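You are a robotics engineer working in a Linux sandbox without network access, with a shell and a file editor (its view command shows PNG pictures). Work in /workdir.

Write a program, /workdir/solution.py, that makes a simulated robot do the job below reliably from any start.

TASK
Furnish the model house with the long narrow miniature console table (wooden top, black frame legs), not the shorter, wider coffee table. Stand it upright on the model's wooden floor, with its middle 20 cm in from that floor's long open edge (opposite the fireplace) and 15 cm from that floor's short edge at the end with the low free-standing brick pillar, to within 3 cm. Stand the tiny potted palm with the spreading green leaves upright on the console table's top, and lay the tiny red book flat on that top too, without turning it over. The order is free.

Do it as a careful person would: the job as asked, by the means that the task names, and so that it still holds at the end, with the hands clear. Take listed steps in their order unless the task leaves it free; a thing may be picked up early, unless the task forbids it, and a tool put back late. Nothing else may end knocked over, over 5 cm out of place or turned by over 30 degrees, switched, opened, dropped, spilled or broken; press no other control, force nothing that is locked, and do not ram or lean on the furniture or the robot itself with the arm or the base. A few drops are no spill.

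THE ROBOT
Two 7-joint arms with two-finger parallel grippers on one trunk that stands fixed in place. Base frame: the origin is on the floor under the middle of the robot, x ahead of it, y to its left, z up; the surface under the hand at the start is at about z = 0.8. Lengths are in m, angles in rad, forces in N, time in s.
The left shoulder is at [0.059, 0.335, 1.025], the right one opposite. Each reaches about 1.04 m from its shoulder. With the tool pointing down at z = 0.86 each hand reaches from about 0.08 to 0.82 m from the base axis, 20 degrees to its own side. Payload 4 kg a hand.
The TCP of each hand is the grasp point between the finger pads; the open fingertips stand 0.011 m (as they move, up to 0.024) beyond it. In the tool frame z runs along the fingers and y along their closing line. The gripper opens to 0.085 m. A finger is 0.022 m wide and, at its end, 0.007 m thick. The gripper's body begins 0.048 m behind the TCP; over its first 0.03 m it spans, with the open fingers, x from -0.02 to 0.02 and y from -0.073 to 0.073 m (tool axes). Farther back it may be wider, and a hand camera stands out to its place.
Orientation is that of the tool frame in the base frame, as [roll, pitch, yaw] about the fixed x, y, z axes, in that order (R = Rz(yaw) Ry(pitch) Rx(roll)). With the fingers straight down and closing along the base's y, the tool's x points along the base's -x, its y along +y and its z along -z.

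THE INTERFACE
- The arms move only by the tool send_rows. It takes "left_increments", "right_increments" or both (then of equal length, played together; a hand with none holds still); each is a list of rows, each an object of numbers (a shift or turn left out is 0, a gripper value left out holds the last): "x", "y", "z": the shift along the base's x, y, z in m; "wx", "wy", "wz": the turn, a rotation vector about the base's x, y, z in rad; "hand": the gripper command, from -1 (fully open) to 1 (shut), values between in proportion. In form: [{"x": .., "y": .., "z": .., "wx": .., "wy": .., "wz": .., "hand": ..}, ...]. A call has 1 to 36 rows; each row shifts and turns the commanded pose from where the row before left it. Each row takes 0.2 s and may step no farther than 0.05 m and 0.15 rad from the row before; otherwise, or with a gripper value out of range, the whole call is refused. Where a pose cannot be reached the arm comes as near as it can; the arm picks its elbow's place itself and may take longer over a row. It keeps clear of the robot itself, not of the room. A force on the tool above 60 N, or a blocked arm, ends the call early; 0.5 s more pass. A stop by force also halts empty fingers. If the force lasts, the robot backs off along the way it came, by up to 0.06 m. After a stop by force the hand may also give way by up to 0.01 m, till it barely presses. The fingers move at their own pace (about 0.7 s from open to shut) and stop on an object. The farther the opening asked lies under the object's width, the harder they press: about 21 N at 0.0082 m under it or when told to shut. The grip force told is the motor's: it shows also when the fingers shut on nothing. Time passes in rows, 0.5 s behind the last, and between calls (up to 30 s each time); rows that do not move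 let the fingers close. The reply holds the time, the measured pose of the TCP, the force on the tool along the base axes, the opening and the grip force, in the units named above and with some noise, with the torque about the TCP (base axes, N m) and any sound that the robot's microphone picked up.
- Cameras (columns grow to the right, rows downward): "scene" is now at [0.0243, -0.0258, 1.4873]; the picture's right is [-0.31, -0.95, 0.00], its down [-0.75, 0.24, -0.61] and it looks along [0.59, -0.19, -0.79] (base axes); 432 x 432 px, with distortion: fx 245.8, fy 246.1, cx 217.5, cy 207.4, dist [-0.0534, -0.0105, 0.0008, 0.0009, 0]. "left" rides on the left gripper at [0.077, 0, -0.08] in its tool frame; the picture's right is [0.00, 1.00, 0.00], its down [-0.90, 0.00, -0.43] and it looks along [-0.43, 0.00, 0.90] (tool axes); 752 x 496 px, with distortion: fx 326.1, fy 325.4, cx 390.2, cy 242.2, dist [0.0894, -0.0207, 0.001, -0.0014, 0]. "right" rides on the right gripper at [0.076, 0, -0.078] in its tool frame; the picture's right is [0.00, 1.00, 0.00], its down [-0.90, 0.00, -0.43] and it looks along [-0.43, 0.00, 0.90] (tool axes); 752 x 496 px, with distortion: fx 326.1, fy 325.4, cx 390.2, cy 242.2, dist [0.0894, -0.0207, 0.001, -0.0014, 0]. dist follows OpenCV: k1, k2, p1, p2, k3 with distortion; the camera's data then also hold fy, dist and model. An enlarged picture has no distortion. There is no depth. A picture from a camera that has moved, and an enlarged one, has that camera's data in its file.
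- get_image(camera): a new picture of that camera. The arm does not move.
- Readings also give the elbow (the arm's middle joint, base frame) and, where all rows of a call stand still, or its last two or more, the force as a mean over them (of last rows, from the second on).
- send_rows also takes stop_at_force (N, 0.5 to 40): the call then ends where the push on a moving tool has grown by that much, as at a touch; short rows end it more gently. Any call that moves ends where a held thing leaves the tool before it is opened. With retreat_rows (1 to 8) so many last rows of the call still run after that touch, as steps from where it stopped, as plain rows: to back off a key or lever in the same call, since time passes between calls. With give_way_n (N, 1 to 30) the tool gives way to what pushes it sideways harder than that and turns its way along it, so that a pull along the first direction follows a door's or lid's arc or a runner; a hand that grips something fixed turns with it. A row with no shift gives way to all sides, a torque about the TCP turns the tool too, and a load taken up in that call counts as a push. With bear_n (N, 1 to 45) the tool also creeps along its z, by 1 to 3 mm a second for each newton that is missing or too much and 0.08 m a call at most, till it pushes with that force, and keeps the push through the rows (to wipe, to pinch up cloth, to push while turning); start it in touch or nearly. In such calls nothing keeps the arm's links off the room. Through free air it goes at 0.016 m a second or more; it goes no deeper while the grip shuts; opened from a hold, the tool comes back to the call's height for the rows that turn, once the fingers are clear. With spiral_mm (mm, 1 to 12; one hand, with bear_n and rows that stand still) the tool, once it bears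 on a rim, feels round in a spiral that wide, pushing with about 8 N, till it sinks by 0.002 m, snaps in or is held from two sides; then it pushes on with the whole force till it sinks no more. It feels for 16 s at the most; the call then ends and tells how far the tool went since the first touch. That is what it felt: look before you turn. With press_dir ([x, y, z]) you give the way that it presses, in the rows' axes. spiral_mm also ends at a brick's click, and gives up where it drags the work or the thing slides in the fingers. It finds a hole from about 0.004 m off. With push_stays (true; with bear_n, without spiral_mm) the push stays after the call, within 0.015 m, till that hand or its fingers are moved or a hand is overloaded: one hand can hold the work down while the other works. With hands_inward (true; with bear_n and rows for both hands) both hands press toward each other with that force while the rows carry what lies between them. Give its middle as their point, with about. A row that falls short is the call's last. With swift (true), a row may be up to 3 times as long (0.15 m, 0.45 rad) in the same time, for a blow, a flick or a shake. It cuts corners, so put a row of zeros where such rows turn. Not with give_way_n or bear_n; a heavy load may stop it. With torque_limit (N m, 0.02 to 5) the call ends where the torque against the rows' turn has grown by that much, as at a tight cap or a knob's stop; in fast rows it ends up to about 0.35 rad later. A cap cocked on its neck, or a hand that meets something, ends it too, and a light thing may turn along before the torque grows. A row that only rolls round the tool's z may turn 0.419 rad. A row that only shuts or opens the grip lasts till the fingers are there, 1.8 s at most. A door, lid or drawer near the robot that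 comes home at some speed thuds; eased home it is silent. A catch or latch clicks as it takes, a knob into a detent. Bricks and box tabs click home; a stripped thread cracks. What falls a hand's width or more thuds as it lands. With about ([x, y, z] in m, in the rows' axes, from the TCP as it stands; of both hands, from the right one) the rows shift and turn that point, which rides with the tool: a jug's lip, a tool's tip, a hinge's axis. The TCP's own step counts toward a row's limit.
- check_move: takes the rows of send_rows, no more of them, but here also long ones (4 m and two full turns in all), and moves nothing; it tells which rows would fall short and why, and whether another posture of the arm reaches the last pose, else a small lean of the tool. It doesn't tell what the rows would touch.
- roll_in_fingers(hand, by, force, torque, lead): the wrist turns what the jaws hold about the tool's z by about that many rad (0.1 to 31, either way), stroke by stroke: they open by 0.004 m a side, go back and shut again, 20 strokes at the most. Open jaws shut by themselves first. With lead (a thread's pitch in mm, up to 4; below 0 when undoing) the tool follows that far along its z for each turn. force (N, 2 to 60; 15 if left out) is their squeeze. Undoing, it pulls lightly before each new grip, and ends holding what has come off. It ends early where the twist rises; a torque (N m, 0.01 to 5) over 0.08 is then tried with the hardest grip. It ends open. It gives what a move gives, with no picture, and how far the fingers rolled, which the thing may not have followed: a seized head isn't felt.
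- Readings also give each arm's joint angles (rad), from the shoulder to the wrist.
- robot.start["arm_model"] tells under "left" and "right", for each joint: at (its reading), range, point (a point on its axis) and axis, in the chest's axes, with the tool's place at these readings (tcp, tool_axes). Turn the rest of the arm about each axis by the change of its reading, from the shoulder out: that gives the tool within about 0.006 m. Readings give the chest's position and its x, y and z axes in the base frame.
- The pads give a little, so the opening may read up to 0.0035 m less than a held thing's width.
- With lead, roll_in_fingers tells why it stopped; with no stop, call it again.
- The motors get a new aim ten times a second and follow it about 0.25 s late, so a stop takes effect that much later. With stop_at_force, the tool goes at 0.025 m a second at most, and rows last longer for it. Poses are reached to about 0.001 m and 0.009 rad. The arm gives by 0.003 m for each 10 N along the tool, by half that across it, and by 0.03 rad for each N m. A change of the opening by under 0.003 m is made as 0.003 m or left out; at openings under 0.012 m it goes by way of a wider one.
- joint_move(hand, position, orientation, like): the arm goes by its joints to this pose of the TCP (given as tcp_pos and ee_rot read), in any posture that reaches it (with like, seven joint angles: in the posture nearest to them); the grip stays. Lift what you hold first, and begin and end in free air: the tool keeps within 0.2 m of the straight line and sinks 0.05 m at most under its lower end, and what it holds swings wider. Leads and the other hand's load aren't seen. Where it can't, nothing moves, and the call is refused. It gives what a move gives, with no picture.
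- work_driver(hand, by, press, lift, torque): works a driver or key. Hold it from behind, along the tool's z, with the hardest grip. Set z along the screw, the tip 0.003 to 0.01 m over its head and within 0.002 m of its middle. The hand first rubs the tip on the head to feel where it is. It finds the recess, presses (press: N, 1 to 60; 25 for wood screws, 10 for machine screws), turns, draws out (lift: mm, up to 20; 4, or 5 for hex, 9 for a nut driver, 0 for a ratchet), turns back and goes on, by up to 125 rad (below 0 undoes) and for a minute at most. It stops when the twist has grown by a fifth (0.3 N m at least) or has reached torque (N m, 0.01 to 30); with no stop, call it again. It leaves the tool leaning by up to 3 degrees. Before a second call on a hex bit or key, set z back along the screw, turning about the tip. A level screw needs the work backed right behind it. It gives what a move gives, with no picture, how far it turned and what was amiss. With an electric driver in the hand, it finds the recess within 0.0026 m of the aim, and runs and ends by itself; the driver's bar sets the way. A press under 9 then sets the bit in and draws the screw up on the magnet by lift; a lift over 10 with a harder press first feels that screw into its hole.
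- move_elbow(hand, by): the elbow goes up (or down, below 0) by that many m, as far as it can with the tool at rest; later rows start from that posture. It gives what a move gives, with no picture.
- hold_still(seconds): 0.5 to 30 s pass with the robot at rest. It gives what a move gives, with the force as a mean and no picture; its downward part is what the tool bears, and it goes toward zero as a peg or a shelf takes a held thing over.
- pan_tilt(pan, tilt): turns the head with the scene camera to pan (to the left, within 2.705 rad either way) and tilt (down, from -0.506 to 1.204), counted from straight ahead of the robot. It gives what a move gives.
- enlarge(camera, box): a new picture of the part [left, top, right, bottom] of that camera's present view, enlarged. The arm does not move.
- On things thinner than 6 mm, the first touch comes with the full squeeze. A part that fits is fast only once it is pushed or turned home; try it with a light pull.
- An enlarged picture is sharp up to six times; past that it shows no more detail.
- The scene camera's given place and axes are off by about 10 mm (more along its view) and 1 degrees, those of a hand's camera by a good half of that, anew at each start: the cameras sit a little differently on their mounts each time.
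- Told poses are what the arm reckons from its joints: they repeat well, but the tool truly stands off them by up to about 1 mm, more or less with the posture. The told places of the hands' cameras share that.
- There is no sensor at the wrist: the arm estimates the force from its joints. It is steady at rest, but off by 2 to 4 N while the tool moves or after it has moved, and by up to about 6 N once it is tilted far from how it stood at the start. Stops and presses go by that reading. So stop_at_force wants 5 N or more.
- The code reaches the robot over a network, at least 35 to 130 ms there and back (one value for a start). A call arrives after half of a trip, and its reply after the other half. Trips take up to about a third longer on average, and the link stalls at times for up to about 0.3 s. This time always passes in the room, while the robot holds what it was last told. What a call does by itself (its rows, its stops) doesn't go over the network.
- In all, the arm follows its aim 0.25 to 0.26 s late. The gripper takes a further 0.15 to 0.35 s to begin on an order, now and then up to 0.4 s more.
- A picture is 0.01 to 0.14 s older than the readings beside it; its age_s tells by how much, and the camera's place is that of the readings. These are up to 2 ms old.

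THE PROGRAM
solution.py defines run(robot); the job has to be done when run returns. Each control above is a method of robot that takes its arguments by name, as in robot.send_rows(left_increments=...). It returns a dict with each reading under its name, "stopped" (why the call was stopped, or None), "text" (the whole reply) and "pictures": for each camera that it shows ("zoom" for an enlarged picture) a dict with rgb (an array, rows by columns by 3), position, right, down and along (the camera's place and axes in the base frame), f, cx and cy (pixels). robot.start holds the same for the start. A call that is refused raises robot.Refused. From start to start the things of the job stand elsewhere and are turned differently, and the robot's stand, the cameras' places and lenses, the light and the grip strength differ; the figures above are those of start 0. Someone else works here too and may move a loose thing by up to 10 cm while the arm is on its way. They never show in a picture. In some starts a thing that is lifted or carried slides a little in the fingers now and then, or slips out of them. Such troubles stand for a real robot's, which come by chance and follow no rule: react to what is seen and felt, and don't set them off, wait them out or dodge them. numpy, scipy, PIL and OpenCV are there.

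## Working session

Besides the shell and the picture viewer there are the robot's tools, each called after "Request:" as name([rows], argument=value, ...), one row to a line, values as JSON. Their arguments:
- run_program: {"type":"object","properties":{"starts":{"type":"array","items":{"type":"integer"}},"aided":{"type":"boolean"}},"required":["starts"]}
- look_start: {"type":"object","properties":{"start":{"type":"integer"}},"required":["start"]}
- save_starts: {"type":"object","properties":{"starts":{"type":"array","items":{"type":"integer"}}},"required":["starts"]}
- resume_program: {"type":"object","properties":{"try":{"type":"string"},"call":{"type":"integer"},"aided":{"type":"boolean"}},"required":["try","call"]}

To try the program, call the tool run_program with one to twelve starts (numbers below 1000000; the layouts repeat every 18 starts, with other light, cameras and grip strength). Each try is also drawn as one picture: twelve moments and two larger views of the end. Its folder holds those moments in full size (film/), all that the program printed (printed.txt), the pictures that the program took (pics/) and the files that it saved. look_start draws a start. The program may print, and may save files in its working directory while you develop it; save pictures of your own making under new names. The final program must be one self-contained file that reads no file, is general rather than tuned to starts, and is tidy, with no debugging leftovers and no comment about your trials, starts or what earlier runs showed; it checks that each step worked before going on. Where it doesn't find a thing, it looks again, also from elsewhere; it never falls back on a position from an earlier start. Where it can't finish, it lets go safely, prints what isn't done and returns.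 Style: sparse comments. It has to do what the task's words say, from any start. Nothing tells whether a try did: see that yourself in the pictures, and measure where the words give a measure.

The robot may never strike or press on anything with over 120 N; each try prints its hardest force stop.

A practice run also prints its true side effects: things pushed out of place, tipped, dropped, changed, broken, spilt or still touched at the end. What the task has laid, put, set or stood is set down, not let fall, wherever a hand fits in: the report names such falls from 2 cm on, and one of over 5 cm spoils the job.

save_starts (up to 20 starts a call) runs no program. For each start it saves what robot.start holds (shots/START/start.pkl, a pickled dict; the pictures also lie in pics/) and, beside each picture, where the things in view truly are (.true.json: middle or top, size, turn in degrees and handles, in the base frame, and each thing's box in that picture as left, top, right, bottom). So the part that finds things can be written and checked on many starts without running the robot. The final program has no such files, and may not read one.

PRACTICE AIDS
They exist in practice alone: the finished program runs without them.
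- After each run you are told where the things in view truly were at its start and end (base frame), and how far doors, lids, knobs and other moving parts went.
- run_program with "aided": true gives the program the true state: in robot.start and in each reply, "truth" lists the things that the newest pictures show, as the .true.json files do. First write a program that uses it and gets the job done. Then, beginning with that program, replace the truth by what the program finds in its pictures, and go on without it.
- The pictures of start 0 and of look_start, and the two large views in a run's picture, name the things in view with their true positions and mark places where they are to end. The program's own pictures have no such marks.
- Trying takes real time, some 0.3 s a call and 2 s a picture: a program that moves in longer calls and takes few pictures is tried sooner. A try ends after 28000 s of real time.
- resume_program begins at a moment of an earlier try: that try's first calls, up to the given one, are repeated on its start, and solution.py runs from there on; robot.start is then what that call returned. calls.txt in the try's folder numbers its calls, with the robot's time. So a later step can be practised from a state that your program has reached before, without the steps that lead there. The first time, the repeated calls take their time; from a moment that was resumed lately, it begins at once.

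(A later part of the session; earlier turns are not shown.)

View /workdir/tmp/scene_a.png

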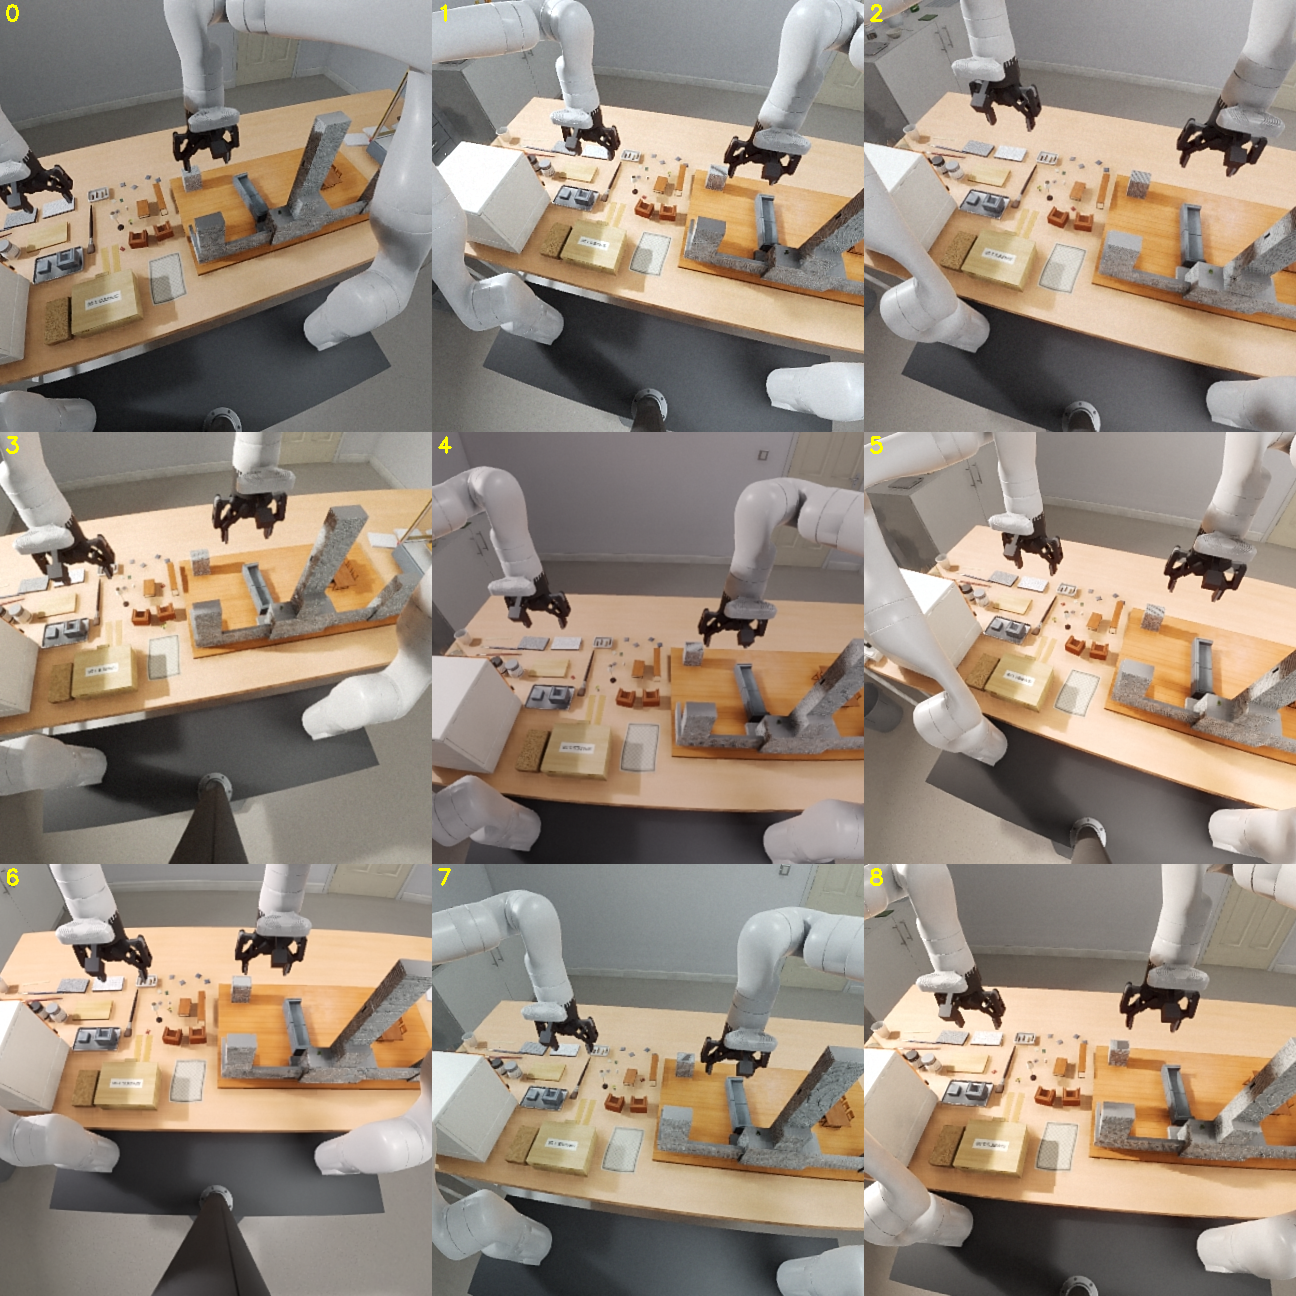

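View /workdir/tmp/hand_0.png

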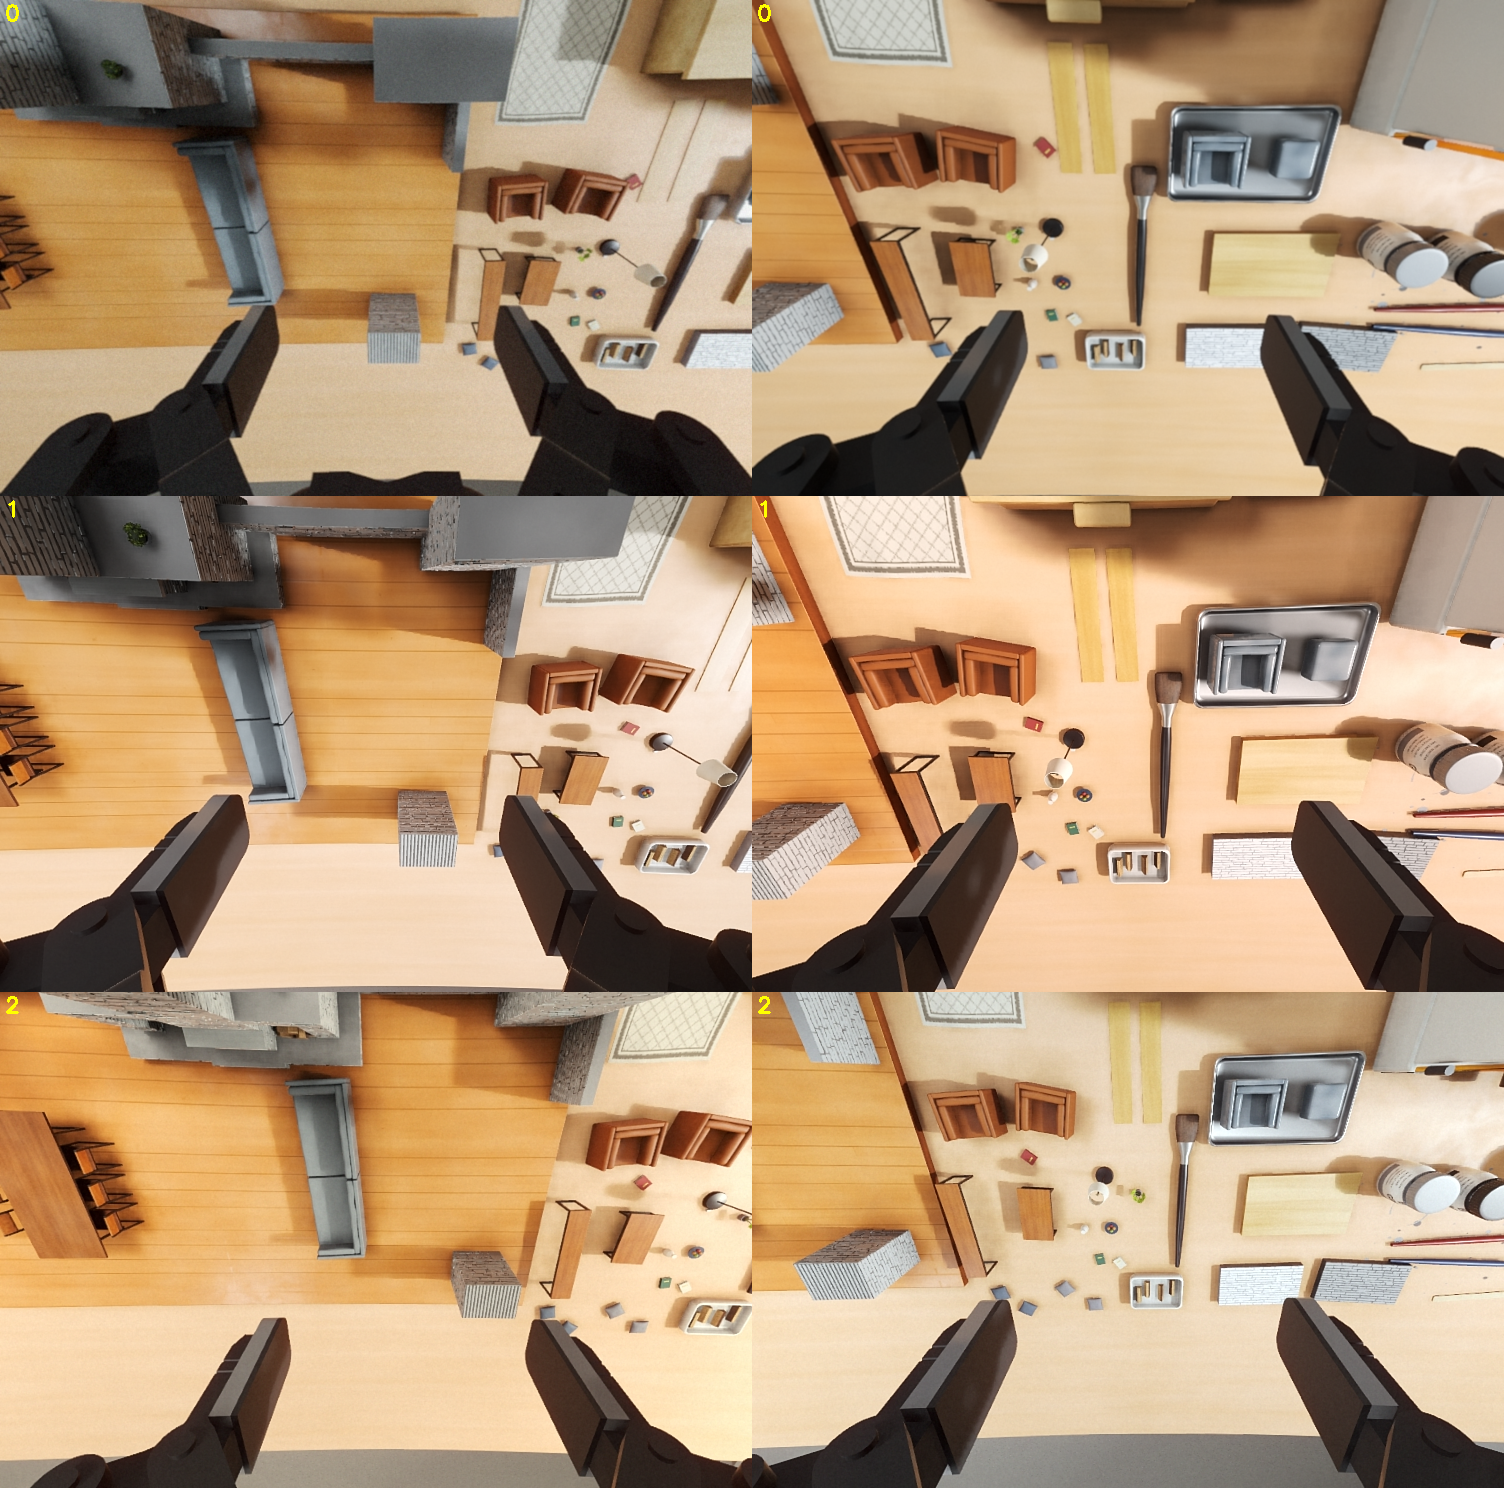

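```bash
cd /workdir; cat > tmp/b.py <<'E'
import pickle,json,numpy as np,cv2
def proj(p,P):
    d=P-p['position'];x=d@p['right']/(d@p['along']);y=d@p['down']/(d@p['along'])
    k1,k2,p1,p2,k3=p['dist'];r2=x*x+y*y;g=1+k1*r2+k2*r2*r2
    return p['cx']+p['f']*(x*g+2*p1*x*y+p2*(r2+2*x*x)),p['cy']+p['fy']*(y*g+p1*(r2+2*y*y)+2*p2*x*y)
out=[]
for i in range(18):
    s=pickle.load(open(f'shots/{i}/start.pkl','rb'))
    p=s['pictures']['left']
    im=p['rgb'][:,:,::-1].copy()
    cv2.putText(im,str(i),(5,20),0,.7,(0,255,255),2)
    out.append(im[:420,:500])
def grid(l,n): return np.vstack([np.hstack(l[i:i+n]) for i in range(0,len(l),n)])
cv2.imwrite('tmp/l_a.png',grid(out[:9],3));cv2.imwrite('tmp/l_b.png',grid(out[9:],3))
E
python3 tmp/b.py; for i in 2 3 5 12; do python3 -c "
import json
th={}
for c in ['scene','left','right']:
    for t in json.load(open(f'shots/$i/pics/000_{c}.true.json'))['things']: th[t['name']]=t
for n,t in th.items():
    if n in ['model house','miniature grey sofa','miniature vase','miniature coffee table','miniature rug','wooden keep box','log dish','miniature log']: print($i,t)
"; done
```

```text
2 {'name': 'miniature grey sofa', 'centre': [0.456, -0.205, 0.832], 'size': [0.058, 0.194, 0.039], 'yaw': 94.0, 'tilt': 0, 'foot_top_z': [0.812, 0.852], 'box': [284, 84, 367, 267]}
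2 {'name': 'model house', 'centre': [0.45, -0.31, 1.006], 'size': [0.72, 0.4, 0.412], 'yaw': 90.0, 'tilt': 0, 'foot_top_z': [0.8, 1.212], 'box': [-15, -24, 750, 333]}
2 {'name': 'miniature log', 'centre': [0.313, -0.234, 0.835], 'size': [0.013, 0.026, 0.009], 'yaw': 90.0, 'tilt': 0, 'foot_top_z': [0.831, 0.84], 'box': [280, 40, 294, 45]}
3 {'name': 'wooden keep box', 'centre': [0.29, 0.25, 0.827], 'size': [0.16, 0.12, 0.055], 'yaw': 90.0, 'tilt': 0, 'foot_top_z': [0.8, 0.855], 'box': [700, -23, 792, 79]}
3 {'name': 'miniature rug', 'centre': [0.326, 0.088, 0.801], 'corners': [[0.257, 0.042, 0.801], [0.396, 0.033, 0.801], [0.397, 0.132, 0.801], [0.258, 0.14, 0.801]], 'top_z': 0.803, 'own_corners': [[0.396, 0.033, 0.801], [0.397, 0.132, 0.801], [0.258, 0.14, 0.801], [0.257, 0.042, 0.801]], 'lies_open': 1.0, 'box': [556, -20, 706, 129]}
3 {'name': 'miniature grey sofa', 'centre': [0.506, -0.255, 0.832], 'size': [0.058, 0.194, 0.039], 'yaw': 94.0, 'tilt': 0, 'foot_top_z': [0.812, 0.852], 'box': [264, 140, 345, 303]}
5 {'name': 'miniature vase', 'centre': [0.565, 0.22, 0.808], 'size': [0.01, 0.01, 0.017], 'yaw': 90.0, 'tilt': 0, 'foot_top_z': [0.8, 0.817], 'box': [623, 243, 637, 254]}
5 {'name': 'miniature grey sofa', 'centre': [0.456, -0.205, 0.832], 'size': [0.058, 0.194, 0.039], 'yaw': 94.0, 'tilt': 0, 'foot_top_z': [0.812, 0.852], 'box': [208, 56, 319, 257]}
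5 {'name': 'miniature coffee table', 'centre': [0.54, 0.165, 0.81], 'size': [0.038, 0.068, 0.021], 'yaw': 87.0, 'tilt': 0, 'foot_top_z': [0.8, 0.821], 'box': [563, 204, 623, 260]}
12 {'name': 'miniature log', 'centre': [0.668, 0.321, 0.807], 'size': [0.009, 0.026, 0.006], 'yaw': 90.0, 'tilt': 0, 'foot_top_z': [0.804, 0.81], 'box': [704, 323, 722, 342]}
12 {'name': 'log dish', 'centre': [0.665, 0.315, 0.807], 'size': [0.075, 0.055, 0.014], 'yaw': 90.0, 'tilt': 0, 'foot_top_z': [0.8, 0.814], 'box': [669, 311, 753, 351]}
```

View /workdir/tmp/l_a.png

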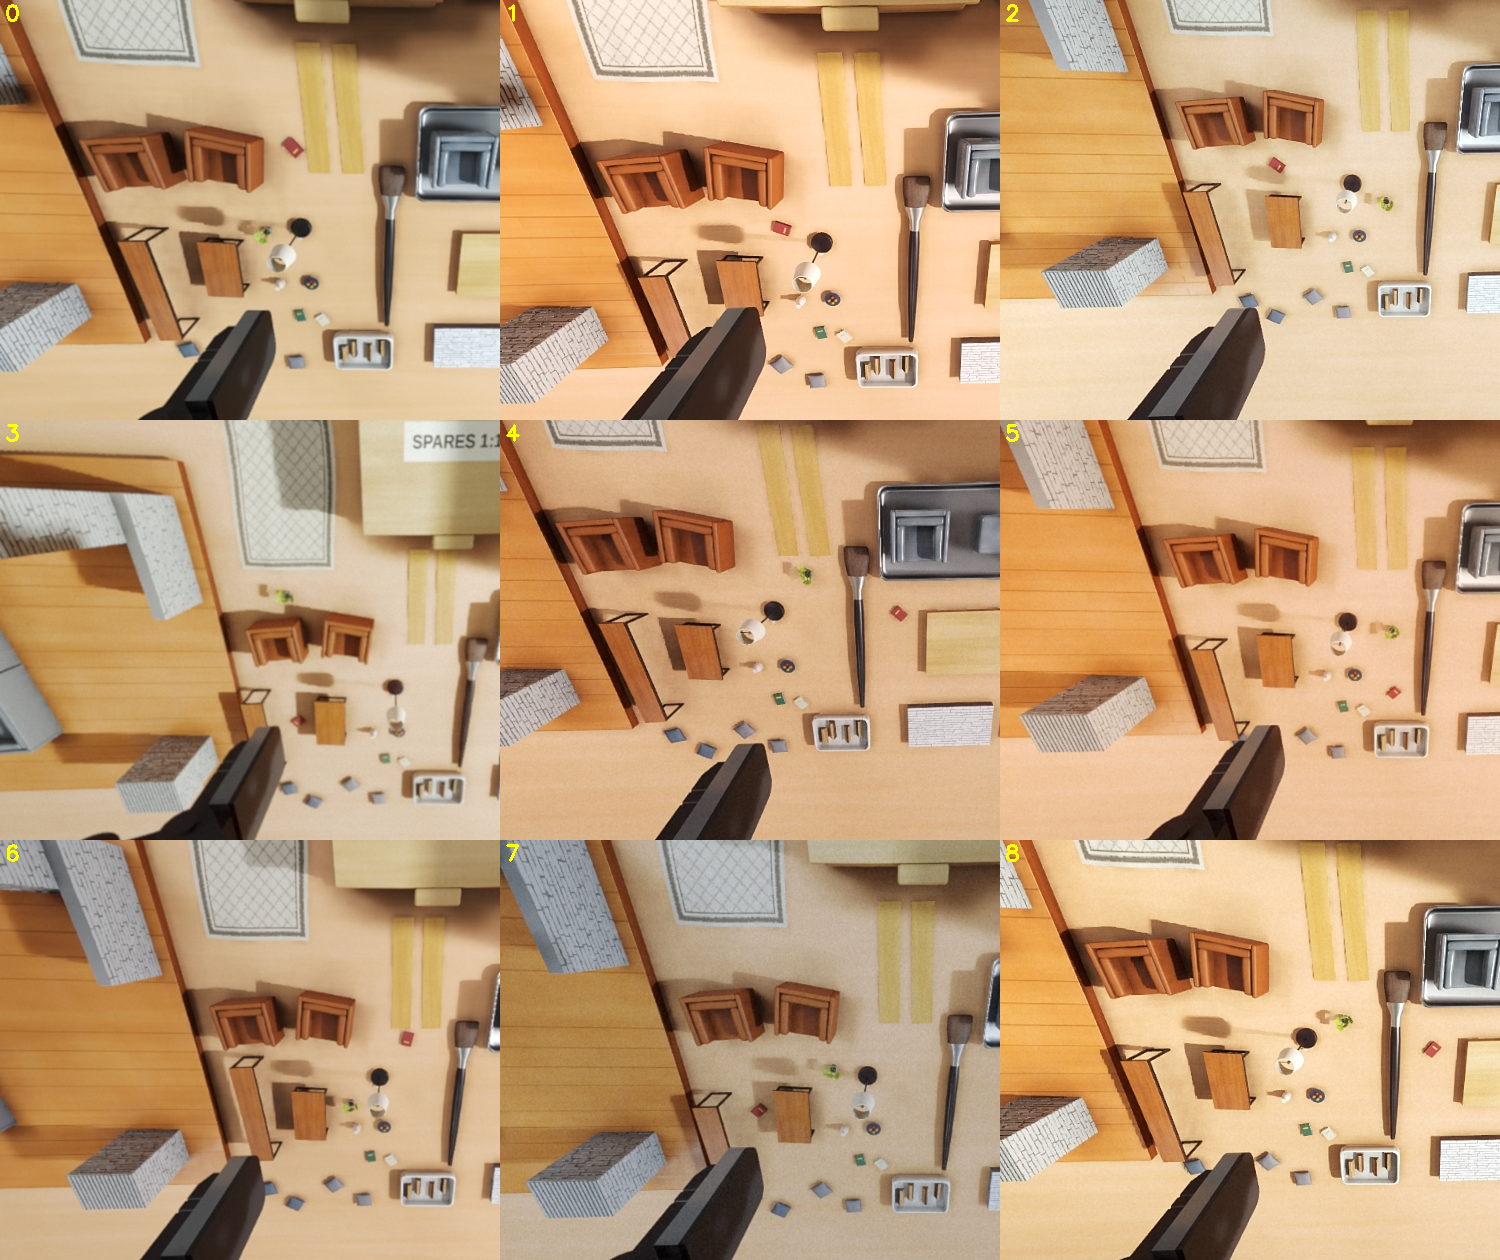

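View /workdir/tmp/l_b.png

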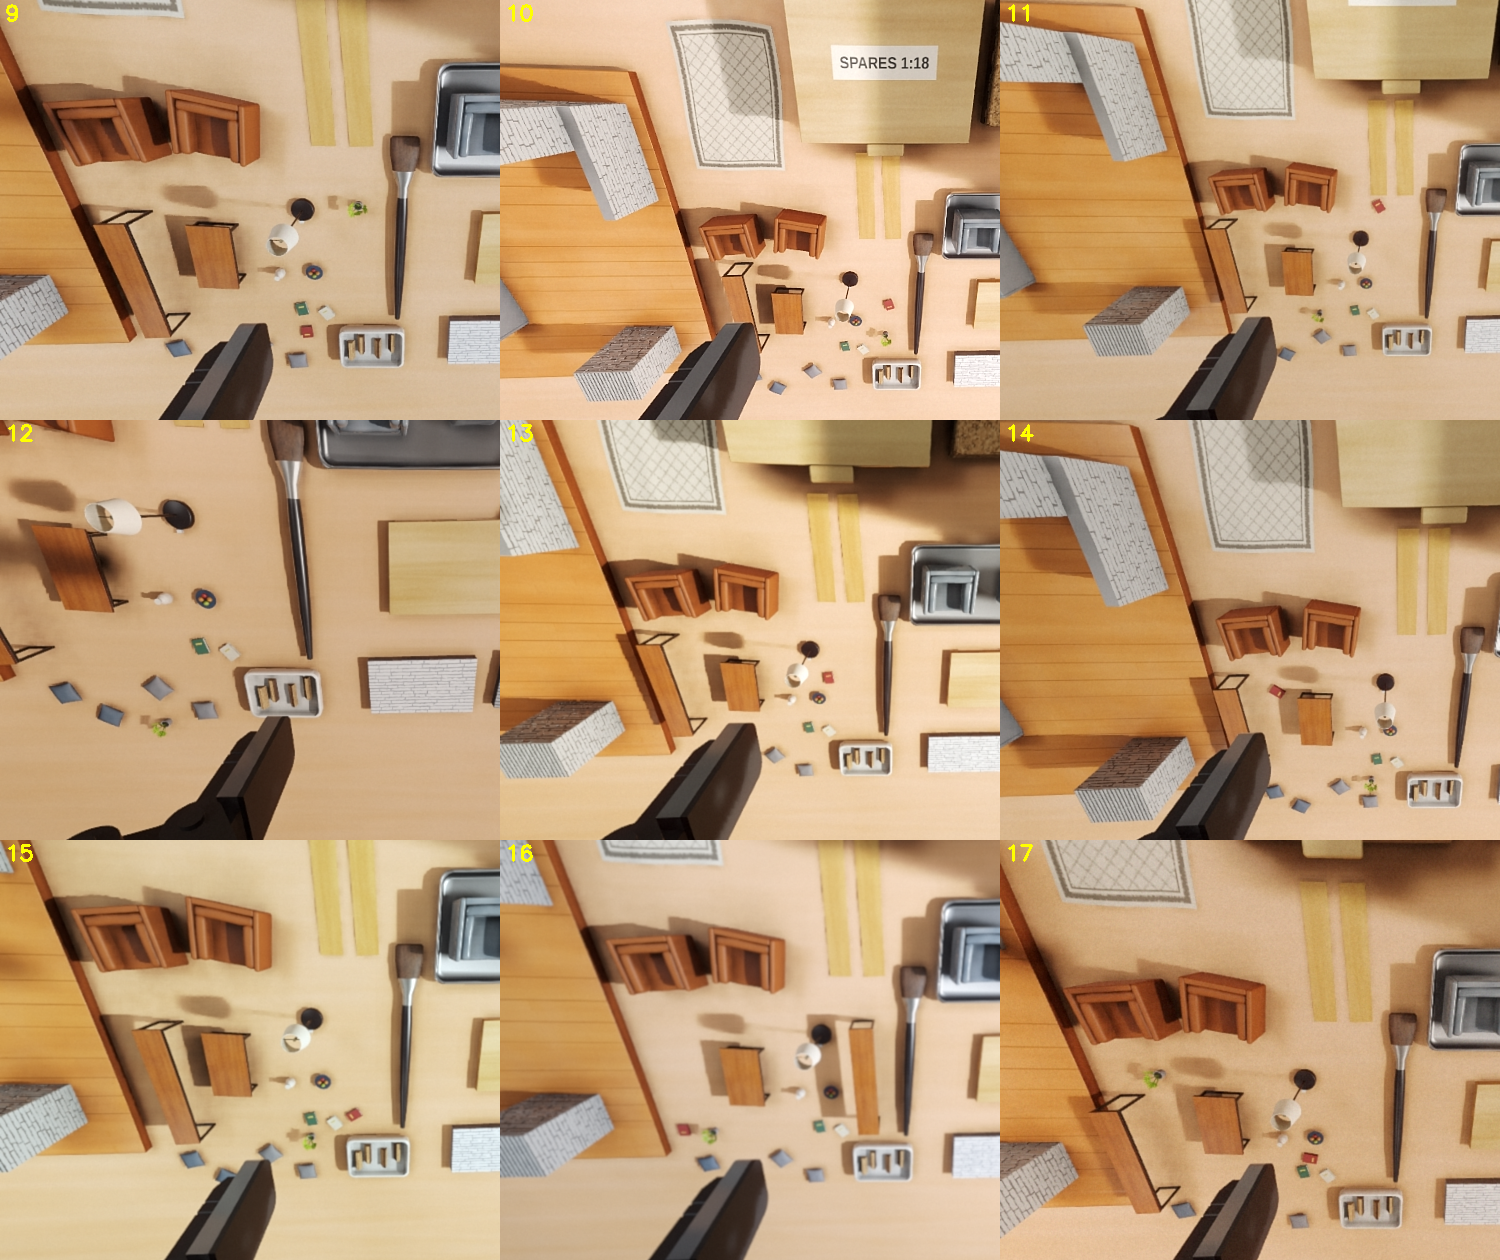

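```bash
cd /workdir; cat > tmp/base.py <<'E'
import numpy as np, cv2, pickle, time
from scipy.spatial.transform import Rotation as Rot
def down(yaw=0., tilt=0., roll=0.):
    return Rot.from_euler('z',yaw).as_matrix() @ np.diag([-1.,1,-1]) @ Rot.from_euler('y',tilt).as_matrix() @ Rot.from_euler('x',roll).as_matrix()
def project(p,P):
    d=np.asarray(P)-p['position'];x=d@p['right']/(d@p['along']);y=d@p['down']/(d@p['along'])
    k1,k2,p1,p2,k3=p.get('dist',np.zeros(5));r2=x*x+y*y;g=1+k1*r2+k2*r2*r2
    return np.array([p['cx']+p['f']*(x*g+2*p1*x*y+p2*(r2+2*x*x)),p['cy']+p.get('fy',p['f'])*(y*g+p1*(r2+2*y*y)+2*p2*x*y)])
class B:
    def __init__(s,r): s.r=r; s.s=r.start; s.log=[]; s.truth={}; s.up(r.start)
    def up(s,x):
        if 'left_tcp_pos' in x: s.s=x
        for t in x.get('truth',[]) or []: s.truth[t['name']]=t
        return x
    def pose(s,h): return np.array(s.s[h+'_tcp_pos']),Rot.from_euler('xyz',s.s[h+'_ee_rot']).as_matrix()
    def go(s,h,p,R=None,hand=None,step=.04,turn=.14,**kw):
        p0,R0=s.pose(h); R=R0 if R is None else R
        d=np.array(p)-p0; w=Rot.from_matrix(R@R0.T).as_rotvec()
        n=int(max(1,np.ceil(np.linalg.norm(d)/step),np.ceil(np.linalg.norm(w)/turn)))
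        row=dict(zip(['x','y','z','wx','wy','wz'],map(float,np.r_[d,w]/n)))
        if hand is not None: row['hand']=hand
        while n>0:
            x=s.up(s.r.send_rows(**{h+'_increments':[row]*min(n,36)},**kw)); n-=36
            if x['stopped']: print('STOP',x['stopped']); break
        return x
    def grip(s,h,w):
        return s.up(s.r.send_rows(**{h+'_increments':[{'hand':float(np.clip(1-2*w/.085,-1,1))}]}))
    def pic(s,c,tag=''):
        x=s.up(s.r.get_image(camera=c)); p=x['pictures'][c]; s.log.append((tag,c,p,{k:v for k,v in s.s.items() if k!='pictures'})); return p
    def zoom(s,c,box,tag=''):
        x=s.up(s.r.enlarge(camera=c,box=[int(v) for v in box])); p=x['pictures']['zoom']; p['box']=box; s.log.append((tag,c,p,{k:v for k,v in s.s.items() if k!='pictures'})); return p
    def save(s): pickle.dump(s.log,open('log.pkl','wb'))
E
cat tmp/base.py > solution.py; cat >> solution.py <<'E'
def run(robot):
    b=B(robot); print(list(b.truth))
    x=b.go('right',[.45,-.2,1.15]); print(x['text'],x.keys(),x['pictures'].keys())
    for n in ['miniature potted palm','miniature book']:
        c=np.array(b.truth[n]['centre'])
        x=b.go('left',[c[0]+.03,c[1],.93],down()); print(x['left_tcp_pos'],c,x['t'])
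        p=b.pic('left',n); u=project(p,c)
        z=b.zoom('left',[u[0]-40,u[1]-40,u[0]+40,u[1]+40],n); print({k:(v if k!='rgb' else v.shape) for k,v in z.items()}, b.s['t'])
    x=b.go('left',[.55,.1,1.0],down())
    p=b.pic('left')
    z=b.zoom('left',[200,100,600,400]); print({k:(v if k!='rgb' else v.shape) for k,v in z.items()})
    z=b.zoom('left',[0,0,752,496]); print({k:(v if k!='rgb' else v.shape) for k,v in z.items()})
    x=robot.pan_tilt(pan=.15,tilt=.85); print(x['pictures'].keys())
    x=b.go('left',[.5,.25,1.0],down())
    p=b.pic('scene'); u=project(p,[.55,.1,.8])
    z=b.zoom('scene',[u[0]-55,u[1]-55,u[0]+55,u[1]+55]); print({k:(v if k!='rgb' else v.shape) for k,v in z.items()})
    u=project(p,[.48,-.2,.85])
    z=b.zoom('scene',[u[0]-70,u[1]-70,u[0]+70,u[1]+70])
    print(robot.check_move(left_increments=[dict(x=.04,y=-.45,z=-.13)]))
    print(robot.check_move(left_increments=[dict(x=.14,y=-.45,z=-.1)]))
    for w in [.06,.04,.03,.02,.01,0]:
        x=b.grip('left',w); print(w,x['left_width'],x['left_gripper_force'],x['t'])
        b.pic('left','w')
    b.save()
E
```

```text
(no output)
```

Request:
run_program(starts=[0], aided=true)

```text
start 0: the program ran to its end; ended at 18 s after 30 calls; force stops 0; side effects: none; picture: runs/002_start0/film.png
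truly, at the start (base frame, m): miniature console table middle [0.61, 0.0, 0.818], turned 92.0 degrees; model right room floor top [0.485, -0.15, 0.812], turned 90.0 degrees; miniature potted palm middle [0.549, 0.114, 0.811], turned -29.0 degrees; miniature console top top [0.61, 0.0, 0.837], turned 92.0 degrees; miniature book middle [0.461, 0.152, 0.802], turned -50.0 degrees; resin armchair print middle [0.465, 0.311, 0.822], turned -180.0 degrees; miniature floor lamp middle [0.545, 0.15, 0.841], turned 90.0 degrees; soft dusting brush middle [0.575, 0.246, 0.805], turned 179.0 degrees; floor veneer strip middle [0.43, 0.207, 0.801], turned -178.0 degrees; miniature box tree middle [0.353, -0.313, 0.928], turned 90.0 degrees; floor veneer strip middle [0.43, 0.175, 0.801], turned -180.0 degrees; steel drip tray middle [0.465, 0.346, 0.806], turned 90.0 degrees; resin footstool print middle [0.465, 0.386, 0.815], turned -180.0 degrees; keep box lid middle [0.294, 0.2, 0.858], turned to -0.0 degrees (shut 0.0, open 105.0); miniature armchair middle [0.47, 0.095, 0.818], turned 170.0 degrees; miniature fruit bowl middle [0.615, 0.155, 0.804], turned 90.0 degrees
truly, at the end (base frame, m): miniature console table middle [0.61, 0.0, 0.818], turned 92.0 degrees; model right room floor top [0.485, -0.15, 0.812], turned 90.0 degrees; miniature potted palm middle [0.549, 0.114, 0.811], turned -29.0 degrees; miniature console top top [0.61, 0.0, 0.837], turned 92.0 degrees; miniature book middle [0.461, 0.152, 0.802], turned -50.0 degrees; resin armchair print middle [0.465, 0.311, 0.822], turned -180.0 degrees; soft dusting brush middle [0.575, 0.246, 0.805], turned 179.0 degrees; miniature floor lamp middle [0.545, 0.15, 0.841], turned 90.0 degrees; floor veneer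 strip middle [0.43, 0.207, 0.801], turned -178.0 degrees; steel drip tray middle [0.465, 0.346, 0.806], turned 90.0 degrees; floor veneer strip middle [0.43, 0.175, 0.801], turned -180.0 degrees; resin footstool print middle [0.465, 0.386, 0.815], turned -180.0 degrees; miniature armchair middle [0.47, 0.095, 0.818], turned 170.0 degrees; miniature fruit bowl middle [0.615, 0.155, 0.804], turned 90.0 degrees; keep box lid middle [0.294, 0.2, 0.858], turned to -0.0 degrees (shut 0.0, open 105.0); plywood floor panel middle [0.585, 0.39, 0.804], turned 91.0 degrees
truly, parts that move: keep box lid turns from 0 (shut) to 105 (open) degrees: -0 at the start, -0 to -0 on the way, -0 at the end; miniature lamp switch slides from 0 (shut) to 4 (open) mm: 0 at the start, 0 to 0 on the way, 0 at the end
 base axes)', 'truth': [{'name': 'miniature console table', 'centre': [0.61, 0.0, 0.818], 'size': [0.024, 0.124, 0.037], 'yaw': 92.0, 'tilt': 0, 'foot_top_z': [0.8, 0.837]}, {'name': 'model right room floor', 'top': [0.485, -0.15, 0.812], 'size': [0.13, 0.22], 'yaw': 90.0}, {'name': 'miniature potted palm', 'centre': [0.549, 0.114, 0.811], 'size': [0.021, 0.017, 0.021], 'yaw': -29.0, 'tilt': 0, 'foot_top_z': [0.8, 0.821]}, {'name': 'miniature console top', 'top': [0.61, 0.0, 0.837], 'size': [0.022, 0.12], 'yaw': 92.0}, {'name': 'miniature book', 'centre': [0.461, 0.152, 0.802], 'size': [0.012, 0.016, 0.004], 'yaw': -50.0, 'tilt': 0, 'foot_top_z': [0.8, 0.803]}, {'name': 'resin armchair print', 'centre': [0.465, 0.311, 0.822], 'size': [0.046, 0.054, 0.036], 'yaw': -180.0, 'tilt': 0, 'foot_top_z': [0.804, 0.84]}, {'name': 'soft dusting brush', 'centre': [0.575, 0.246, 0.805], 'size': [0.2, 0.026, 0.011], 'yaw': 179.0, 'tilt': 0, 'foot_top_z': [0.8, 0.811]}, {'name': 'miniature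 floor lamp', 'centre': [0.545, 0.15, 0.841], 'size': [0.022, 0.022, 0.083], 'yaw': 90.0, 'tilt': 0, 'foot_top_z': [0.8, 0.883]}, {'name': 'floor veneer strip', 'centre': [0.43, 0.207, 0.801], 'size': [0.11, 0.021, 0.002], 'yaw': -178.0, 'tilt': 0, 'foot_top_z': [0.8, 0.801]}, {'name': 'steel drip tray', 'centre': [0.465, 0.346, 0.806], 'size': [0.15, 0.09, 0.012], 'yaw': 90.0, 'tilt': 0, 'foot_top_z': [0.8, 0.812]}, {'name': 'floor veneer strip', 'centre': [0.43, 0.175, 0.801], 'size': [0.11, 0.021, 0.002], 'yaw': -180.0, 'tilt': 0, 'foot_top_z': [0.8, 0.801]}, {'name': 'resin footstool print', 'centre': [0.465, 0.386, 0.815], 'size': [0.034, 0.034, 0.022], 'yaw': -180.0, 'tilt': 0, 'foot_top_z': [0.804, 0.826]}, {'name': 'miniature armchair', 'centre': [0.47, 0.095, 0.818], 'size': [0.046, 0.054, 0.036], 'yaw': 170.0, 'tilt': 0, 'foot_top_z': [0.8, 0.836]}, {'name': 'miniature fruit bowl', 'centre': [0.615, 0.155, 0.804], 'size': [0.018, 0.018, 0.008], 'yaw': 90.0, 'tilt': 0, 'foot_top_z': [0.8, 0.808]}, {'name': 'keep box lid', 'centre': [0.294, 0.2, 0.858], 'handles': [[0.362, 0.2, 0.858]], 'moves': 'turns', 'axis': [0.0, -1.0, 0.0], 'pivot': [0.229, 0.2, 0.855], 'now': -0.0, 'shut_open': [0.0, 105.0]}, {'name': 'plywood floor panel', 'centre': [0.585, 0.39, 0.804], 'size': [0.13, 0.08, 0.009], 'yaw': 91.0, 'tilt': 0, 'foot_top_z': [0.8, 0.809]}], 'pictures': {}}
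0.06 0.0605 0.1 11.2
0.04 0.0403 0.0 12.4
0.03 0.0305 0.1 13.6
0.02 0.0204 0.1 14.8
0.01 0.0104 0.1 16.1
0 0.0 15.8 17.5
```

```bash
cd /workdir; ls runs/002_start0 runs/002_start0/pics; cut -c1-900 runs/002_start0/printed.txt; cat runs/002_start0/calls.txt | cut -c1-200
```

```text
runs/002_start0:
calls.txt
film
film.png
log.pkl
pics
printed.txt
solution.py

runs/002_start0/pics:
000_left.json
000_left.png
000_right.json
000_right.png
000_scene.json
000_scene.png
003_left.json
003_left.png
004_zoom.json
004_zoom.png
006_left.json
006_left.png
007_zoom.json
007_zoom.png
010_left.json
010_left.png
011_zoom.json
011_zoom.png
012_zoom.json
012_zoom.png
015_scene.json
015_scene.png
016_zoom.json
016_zoom.png
017_zoom.json
017_zoom.png
021_left.json
021_left.png
023_left.json
023_left.png
025_left.json
025_left.png
028_left.json
028_left.png
030_left.json
030_left.png
032_left.json
032_left.png
['miniature console table', 'model right room floor', 'miniature potted palm', 'miniature console top', 'miniature book', 'resin armchair print', 'miniature floor lamp', 'soft dusting brush', 'floor veneer strip', 'miniature box tree', 'steel drip tray', 'resin footstool print', 'keep box lid', 'miniature armchair', 'miniature fruit bowl']
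t: 1.2
left_tcp_pos: [0.4824, 0.2501, 1.0467]
left_ee_rot: [-3.142, -0.002, -3.14]
left_contact_force: [0.3, 0.0, -0.3]
left_wrist_torque: [0.13, 0.26, -0.1]
left_width: 0.0851
left_gripper_force: 0.0
left_joint angles: [-0.119, 0.332, -0.424, 1.487, 0.138, 1.354, 2.826]
left_elbow: [0.1929, 0.3521, 1.423]
right_tcp_pos: [0.4502, -0.2, 1.1504]
right_ee_rot: [3.138, 0.0, -3.14]
right_contact_force: [-0.1, 1.1, -2.0]
right_wrist_torque: [-0.15, 0.08, 0.01]
right_width: 0.0851
right_gripper_force: 0.0
right_joint angles: [-0.087, 0.283, -0.579, 1.239, 0.15, 1.662, 2.683]
right_elbow: [0.1728, -0.346, 1.4301]
right joints allow a turn about the tool's z of: [5.934, -1.047]
chest position: [0.0, 0.0001, 1.0248]
chest axes: [[1.0, 0.0, 0.0], [0.0, 1.0, 0.0], [0.0, 0.0, 1.0]]
head pan, tilt: [-0.311, 0.909] dict_keys(['stopped', 'text', 't', 'left_tcp_pos', 'left_ee_rot', 'left_contact_force', 'left_wrist_torque', 'left_width', 'left_gripper_force', 'left_joint angles', 'left_elbow', 'right_tcp_pos', 'right_ee_rot', 'right_contact_force', 'right_wrist_torque', 'right_width', 'right_gripper_force', 'right_joint angles', 'right_elbow', "right joints allow a turn about the tool's z of", 'chest position', 'chest axes', 'head pan, tilt', 'truth', 'pictures']) dict_keys([])
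[0.579, 0.1134, 0.9301] [0.549 0.114 0.811] 2.9
{'position': array([0.5015, 0.114 , 1.0098]), 'right': array([-4.0e-04,  1.0e+00,  4.2e-03]), 'down': array([ 0.9047, -0.0014,  0.426 ]), 'along': array([ 0.426 ,  0.004 , -0.9047]), 'f': 2043.7, 'cx': 389.4, 'cy': 679.8, 'age_s': 0.05, 'rgb': (497, 752, 3), 'box': [np.float64(348.7756533309084), np.float64(133.69650020707468), np.float64(428.7756533309084), np.float64(213.69650020707468)]} 2.9
[0.6999, 0.1653, 0.9303] [0.67  0.164 0.802] 4.7
{'position': array([0.6224, 0.1664, 1.0104]), 'right': array([ 4.0e-04,  1.0e+00, -3.2e-03]), 'down': array([0.9017, 0.001 , 0.4323]), 'along': array([ 0.4323, -0.0031, -0.9017]), 'f': 2047.8, 'cx': 395.8, 'cy': 711.7, 'age_s': 0.042, 'rgb': (497, 752, 3), 'box': [np.float64(347.1441281945605), np.float64(128.45336589380656), np.float64(427.1441281945605), np.float64(208.45336589380656)]} 4.7
{'position': array([0.4724, 0.1004, 1.0797]), 'right': array([5.e-04, 1.e+00, 2.e-04]), 'down': array([ 9.026e-01, -5.000e-04,  4.304e-01]), 'along': array([ 4.305e-01, -1.000e-04, -9.026e-01]), 'f': 548.7, 'cx': 359.9, 'cy': 236.3, 'age_s': 0.02, 'rgb': (497, 752, 3), 'box': [200, 100, 600, 400]}
{'position': array([0.4725, 0.1004, 1.0796]), 'right': array([4.e-04, 1.e+00, 1.e-04]), 'down': array([ 9.028e-01, -5.000e-04,  4.300e-01]), 'along': array([ 4.300e-01, -1.000e-04, -9.028e-01]), 'f': 339.9, 'cx': 384.7, 'cy': 243.5, 'age_s': 0.047, 'rgb': (497, 752, 3), 'box': [0, 0, 752, 496]}
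dict_keys([])
{'position': array([0.0311, 0.0132, 1.4923]), 'right': array([ 1.48e-01, -9.89e-01,  1.00e-04]), 'down': array([-0.7433, -0.1113, -0.6597]), 'along': array([ 0.6524,  0.0976, -0.7516]), 'f': 958.7, 'cx': 229.9, 'cy': 150.6, 'age_s': 0.038, 'rgb': (432, 432, 3), 'box': [np.float64(159.92414512154954), np.float64(169.78266427185875), np.float64(269.92414512154954), np.float64(279.7826642718587)]}
{'stopped': None, 'text': 'left hand would fall short: row 1 (row 1: the arm would meet the other arm; short by 0.012 m and 0.0 rad; no clear posture reaches the last pose from here; it does with the tool turned by [-0.262, 0.0, 0.0] rad about the base axes)', 'left hand would fall short': 'row 1 (row 1: the arm would meet the other arm; short by 0.012 m and 0.0 rad; no clear posture reaches the last pose from here; it does with the tool turned by [-0.262, 0.0, 0.0] rad about the base axes)', 'truth': [{'name': 'miniature console table', 'centre': [0.61, 0.0, 0.818], 'size': [0.024, 0.124, 0.037], 'yaw': 92.0, 'tilt': 0, 'foot_top_z': [0.8, 0.837]}, {'name': 'model right room floor', 'top': [0.485, -0.15, 0.812], 'size': [0.13, 0.22], 'yaw': 90.0}, {'name': 'miniature potted palm', 'centre': [0.549, 0.114, 0.811], 'size': [0.021, 0.017, 0.021], 'yaw': -29.0, 'tilt': 0, 'foot_top_z': [0.8
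{'stopped': None, 'text': 'left hand would fall short: row 1 (row 1: joint 4 at its end (1 is at the shoulder); short by 0.096 m and 0.0 rad; no clear posture reaches the last pose from here; it does with the tool turned by [-0.367, -0.367, 0.0] rad about the base axes)', 'left hand would fall short': 'row 1 (row 1: joint 4 at its end (1 is at the shoulder); short by 0.096 m and 0.0 rad; no clear posture reaches the last pose from here; it does with the tool turned by [-0.367, -0.367, 0.0] rad about the base axes)', 'truth': [{'name': 'miniature console table', 'centre': [0.61, 0.0, 0.818], 'size': [0.024, 0.124, 0.037], 'yaw': 92.0, 'tilt': 0, 'foot_top_z': [0.8, 0.837]}, {'name': 'model right room floor', 'top': [0.485, -0.15, 0.812], 'size': [0.13, 0.22], 'yaw': 90.0}, {'name': 'miniature potted palm', 'centre': [0.549, 0.114, 0.811], 'size': [0.021, 0.017, 0.021], 'yaw': -29.0, 'tilt
0.06 0.0605 0.1 11.2
0.04 0.0403 0.0 12.4
0.03 0.0305 0.1 13.6
0.02 0.0204 0.1 14.8
0.01 0.0104 0.1 16.1
0 0.0 15.8 17.5
1 1.2 s send_rows
2 2.9 s send_rows
3 3.0 s get_image
4 3.0 s enlarge
5 4.7 s send_rows
6 4.7 s get_image
7 4.8 s enlarge
8 6.5 s send_rows
9 6.5 s get_image
10 6.6 s enlarge
11 6.7 s enlarge
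12 8.0 s pan_tilt
13 9.5 s send_rows
14 9.6 s get_image
15 9.7 s enlarge
16 9.7 s enlarge
17 9.8 s check_move
18 9.8 s check_move
19 11.2 s send_rows
20 11.2 s get_image
21 12.4 s send_rows
22 12.5 s get_image
23 13.6 s send_rows
24 13.7 s get_image
25 14.8 s send_rows
26 14.9 s get_image
27 16.1 s send_rows
28 16.1 s get_image
29 17.5 s send_rows
30 17.6 s get_image
```

View /workdir/runs/002_start0/film.png

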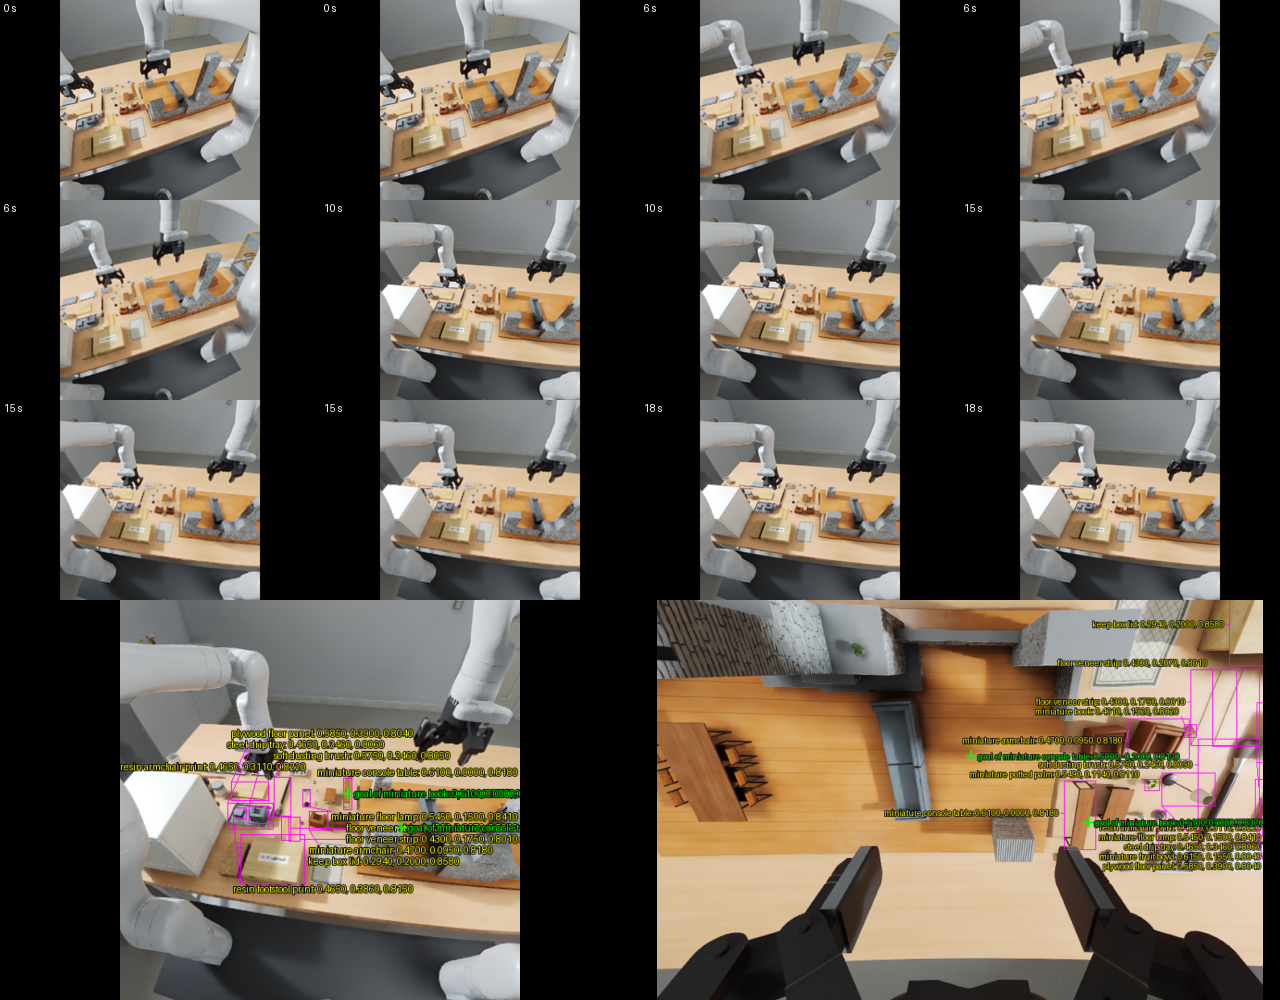

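```bash
cd /workdir; cat > tmp/m.py <<'E'
import sys,cv2,numpy as np
def montage(ims,n,out,w=None,labels=None):
    ims=[cv2.imread(i) if isinstance(i,str) else i.copy() for i in ims]
    if w: ims=[cv2.resize(i,(w,int(i.shape[0]*w/i.shape[1])),interpolation=cv2.INTER_AREA) for i in ims]
    H=max(i.shape[0] for i in ims);W=max(i.shape[1] for i in ims)
    m=np.zeros((H*((len(ims)+n-1)//n),W*n,3),np.uint8)
    for k,i in enumerate(ims):
        if i.ndim==2: i=cv2.cvtColor(i,cv2.COLOR_GRAY2BGR)
        if labels: cv2.putText(i,str(labels[k]),(4,16),0,.5,(0,0,0),3);cv2.putText(i,str(labels[k]),(4,16),0,.5,(0,255,255),1)
        m[k//n*H:k//n*H+i.shape[0],k%n*W:k%n*W+i.shape[1]]=i
    cv2.imwrite(out,m)
if __name__=='__main__':
    montage(sys.argv[4:],int(sys.argv[2]),sys.argv[1],int(sys.argv[3]) or None,[a.split('/')[-1][:-4] for a in sys.argv[4:]])
E
P=runs/002_start0/pics; python3 tmp/m.py tmp/v.png 2 0 $P/003_left.png $P/004_zoom.png $P/007_zoom.png $P/011_zoom.png $P/016_zoom.png $P/017_zoom.png;  python3 tmp/m.py tmp/v2.png 2 600 $P/023_left.png $P/028_left.png $P/030_left.png $P/032_left.png
```

```text
(no output)
```

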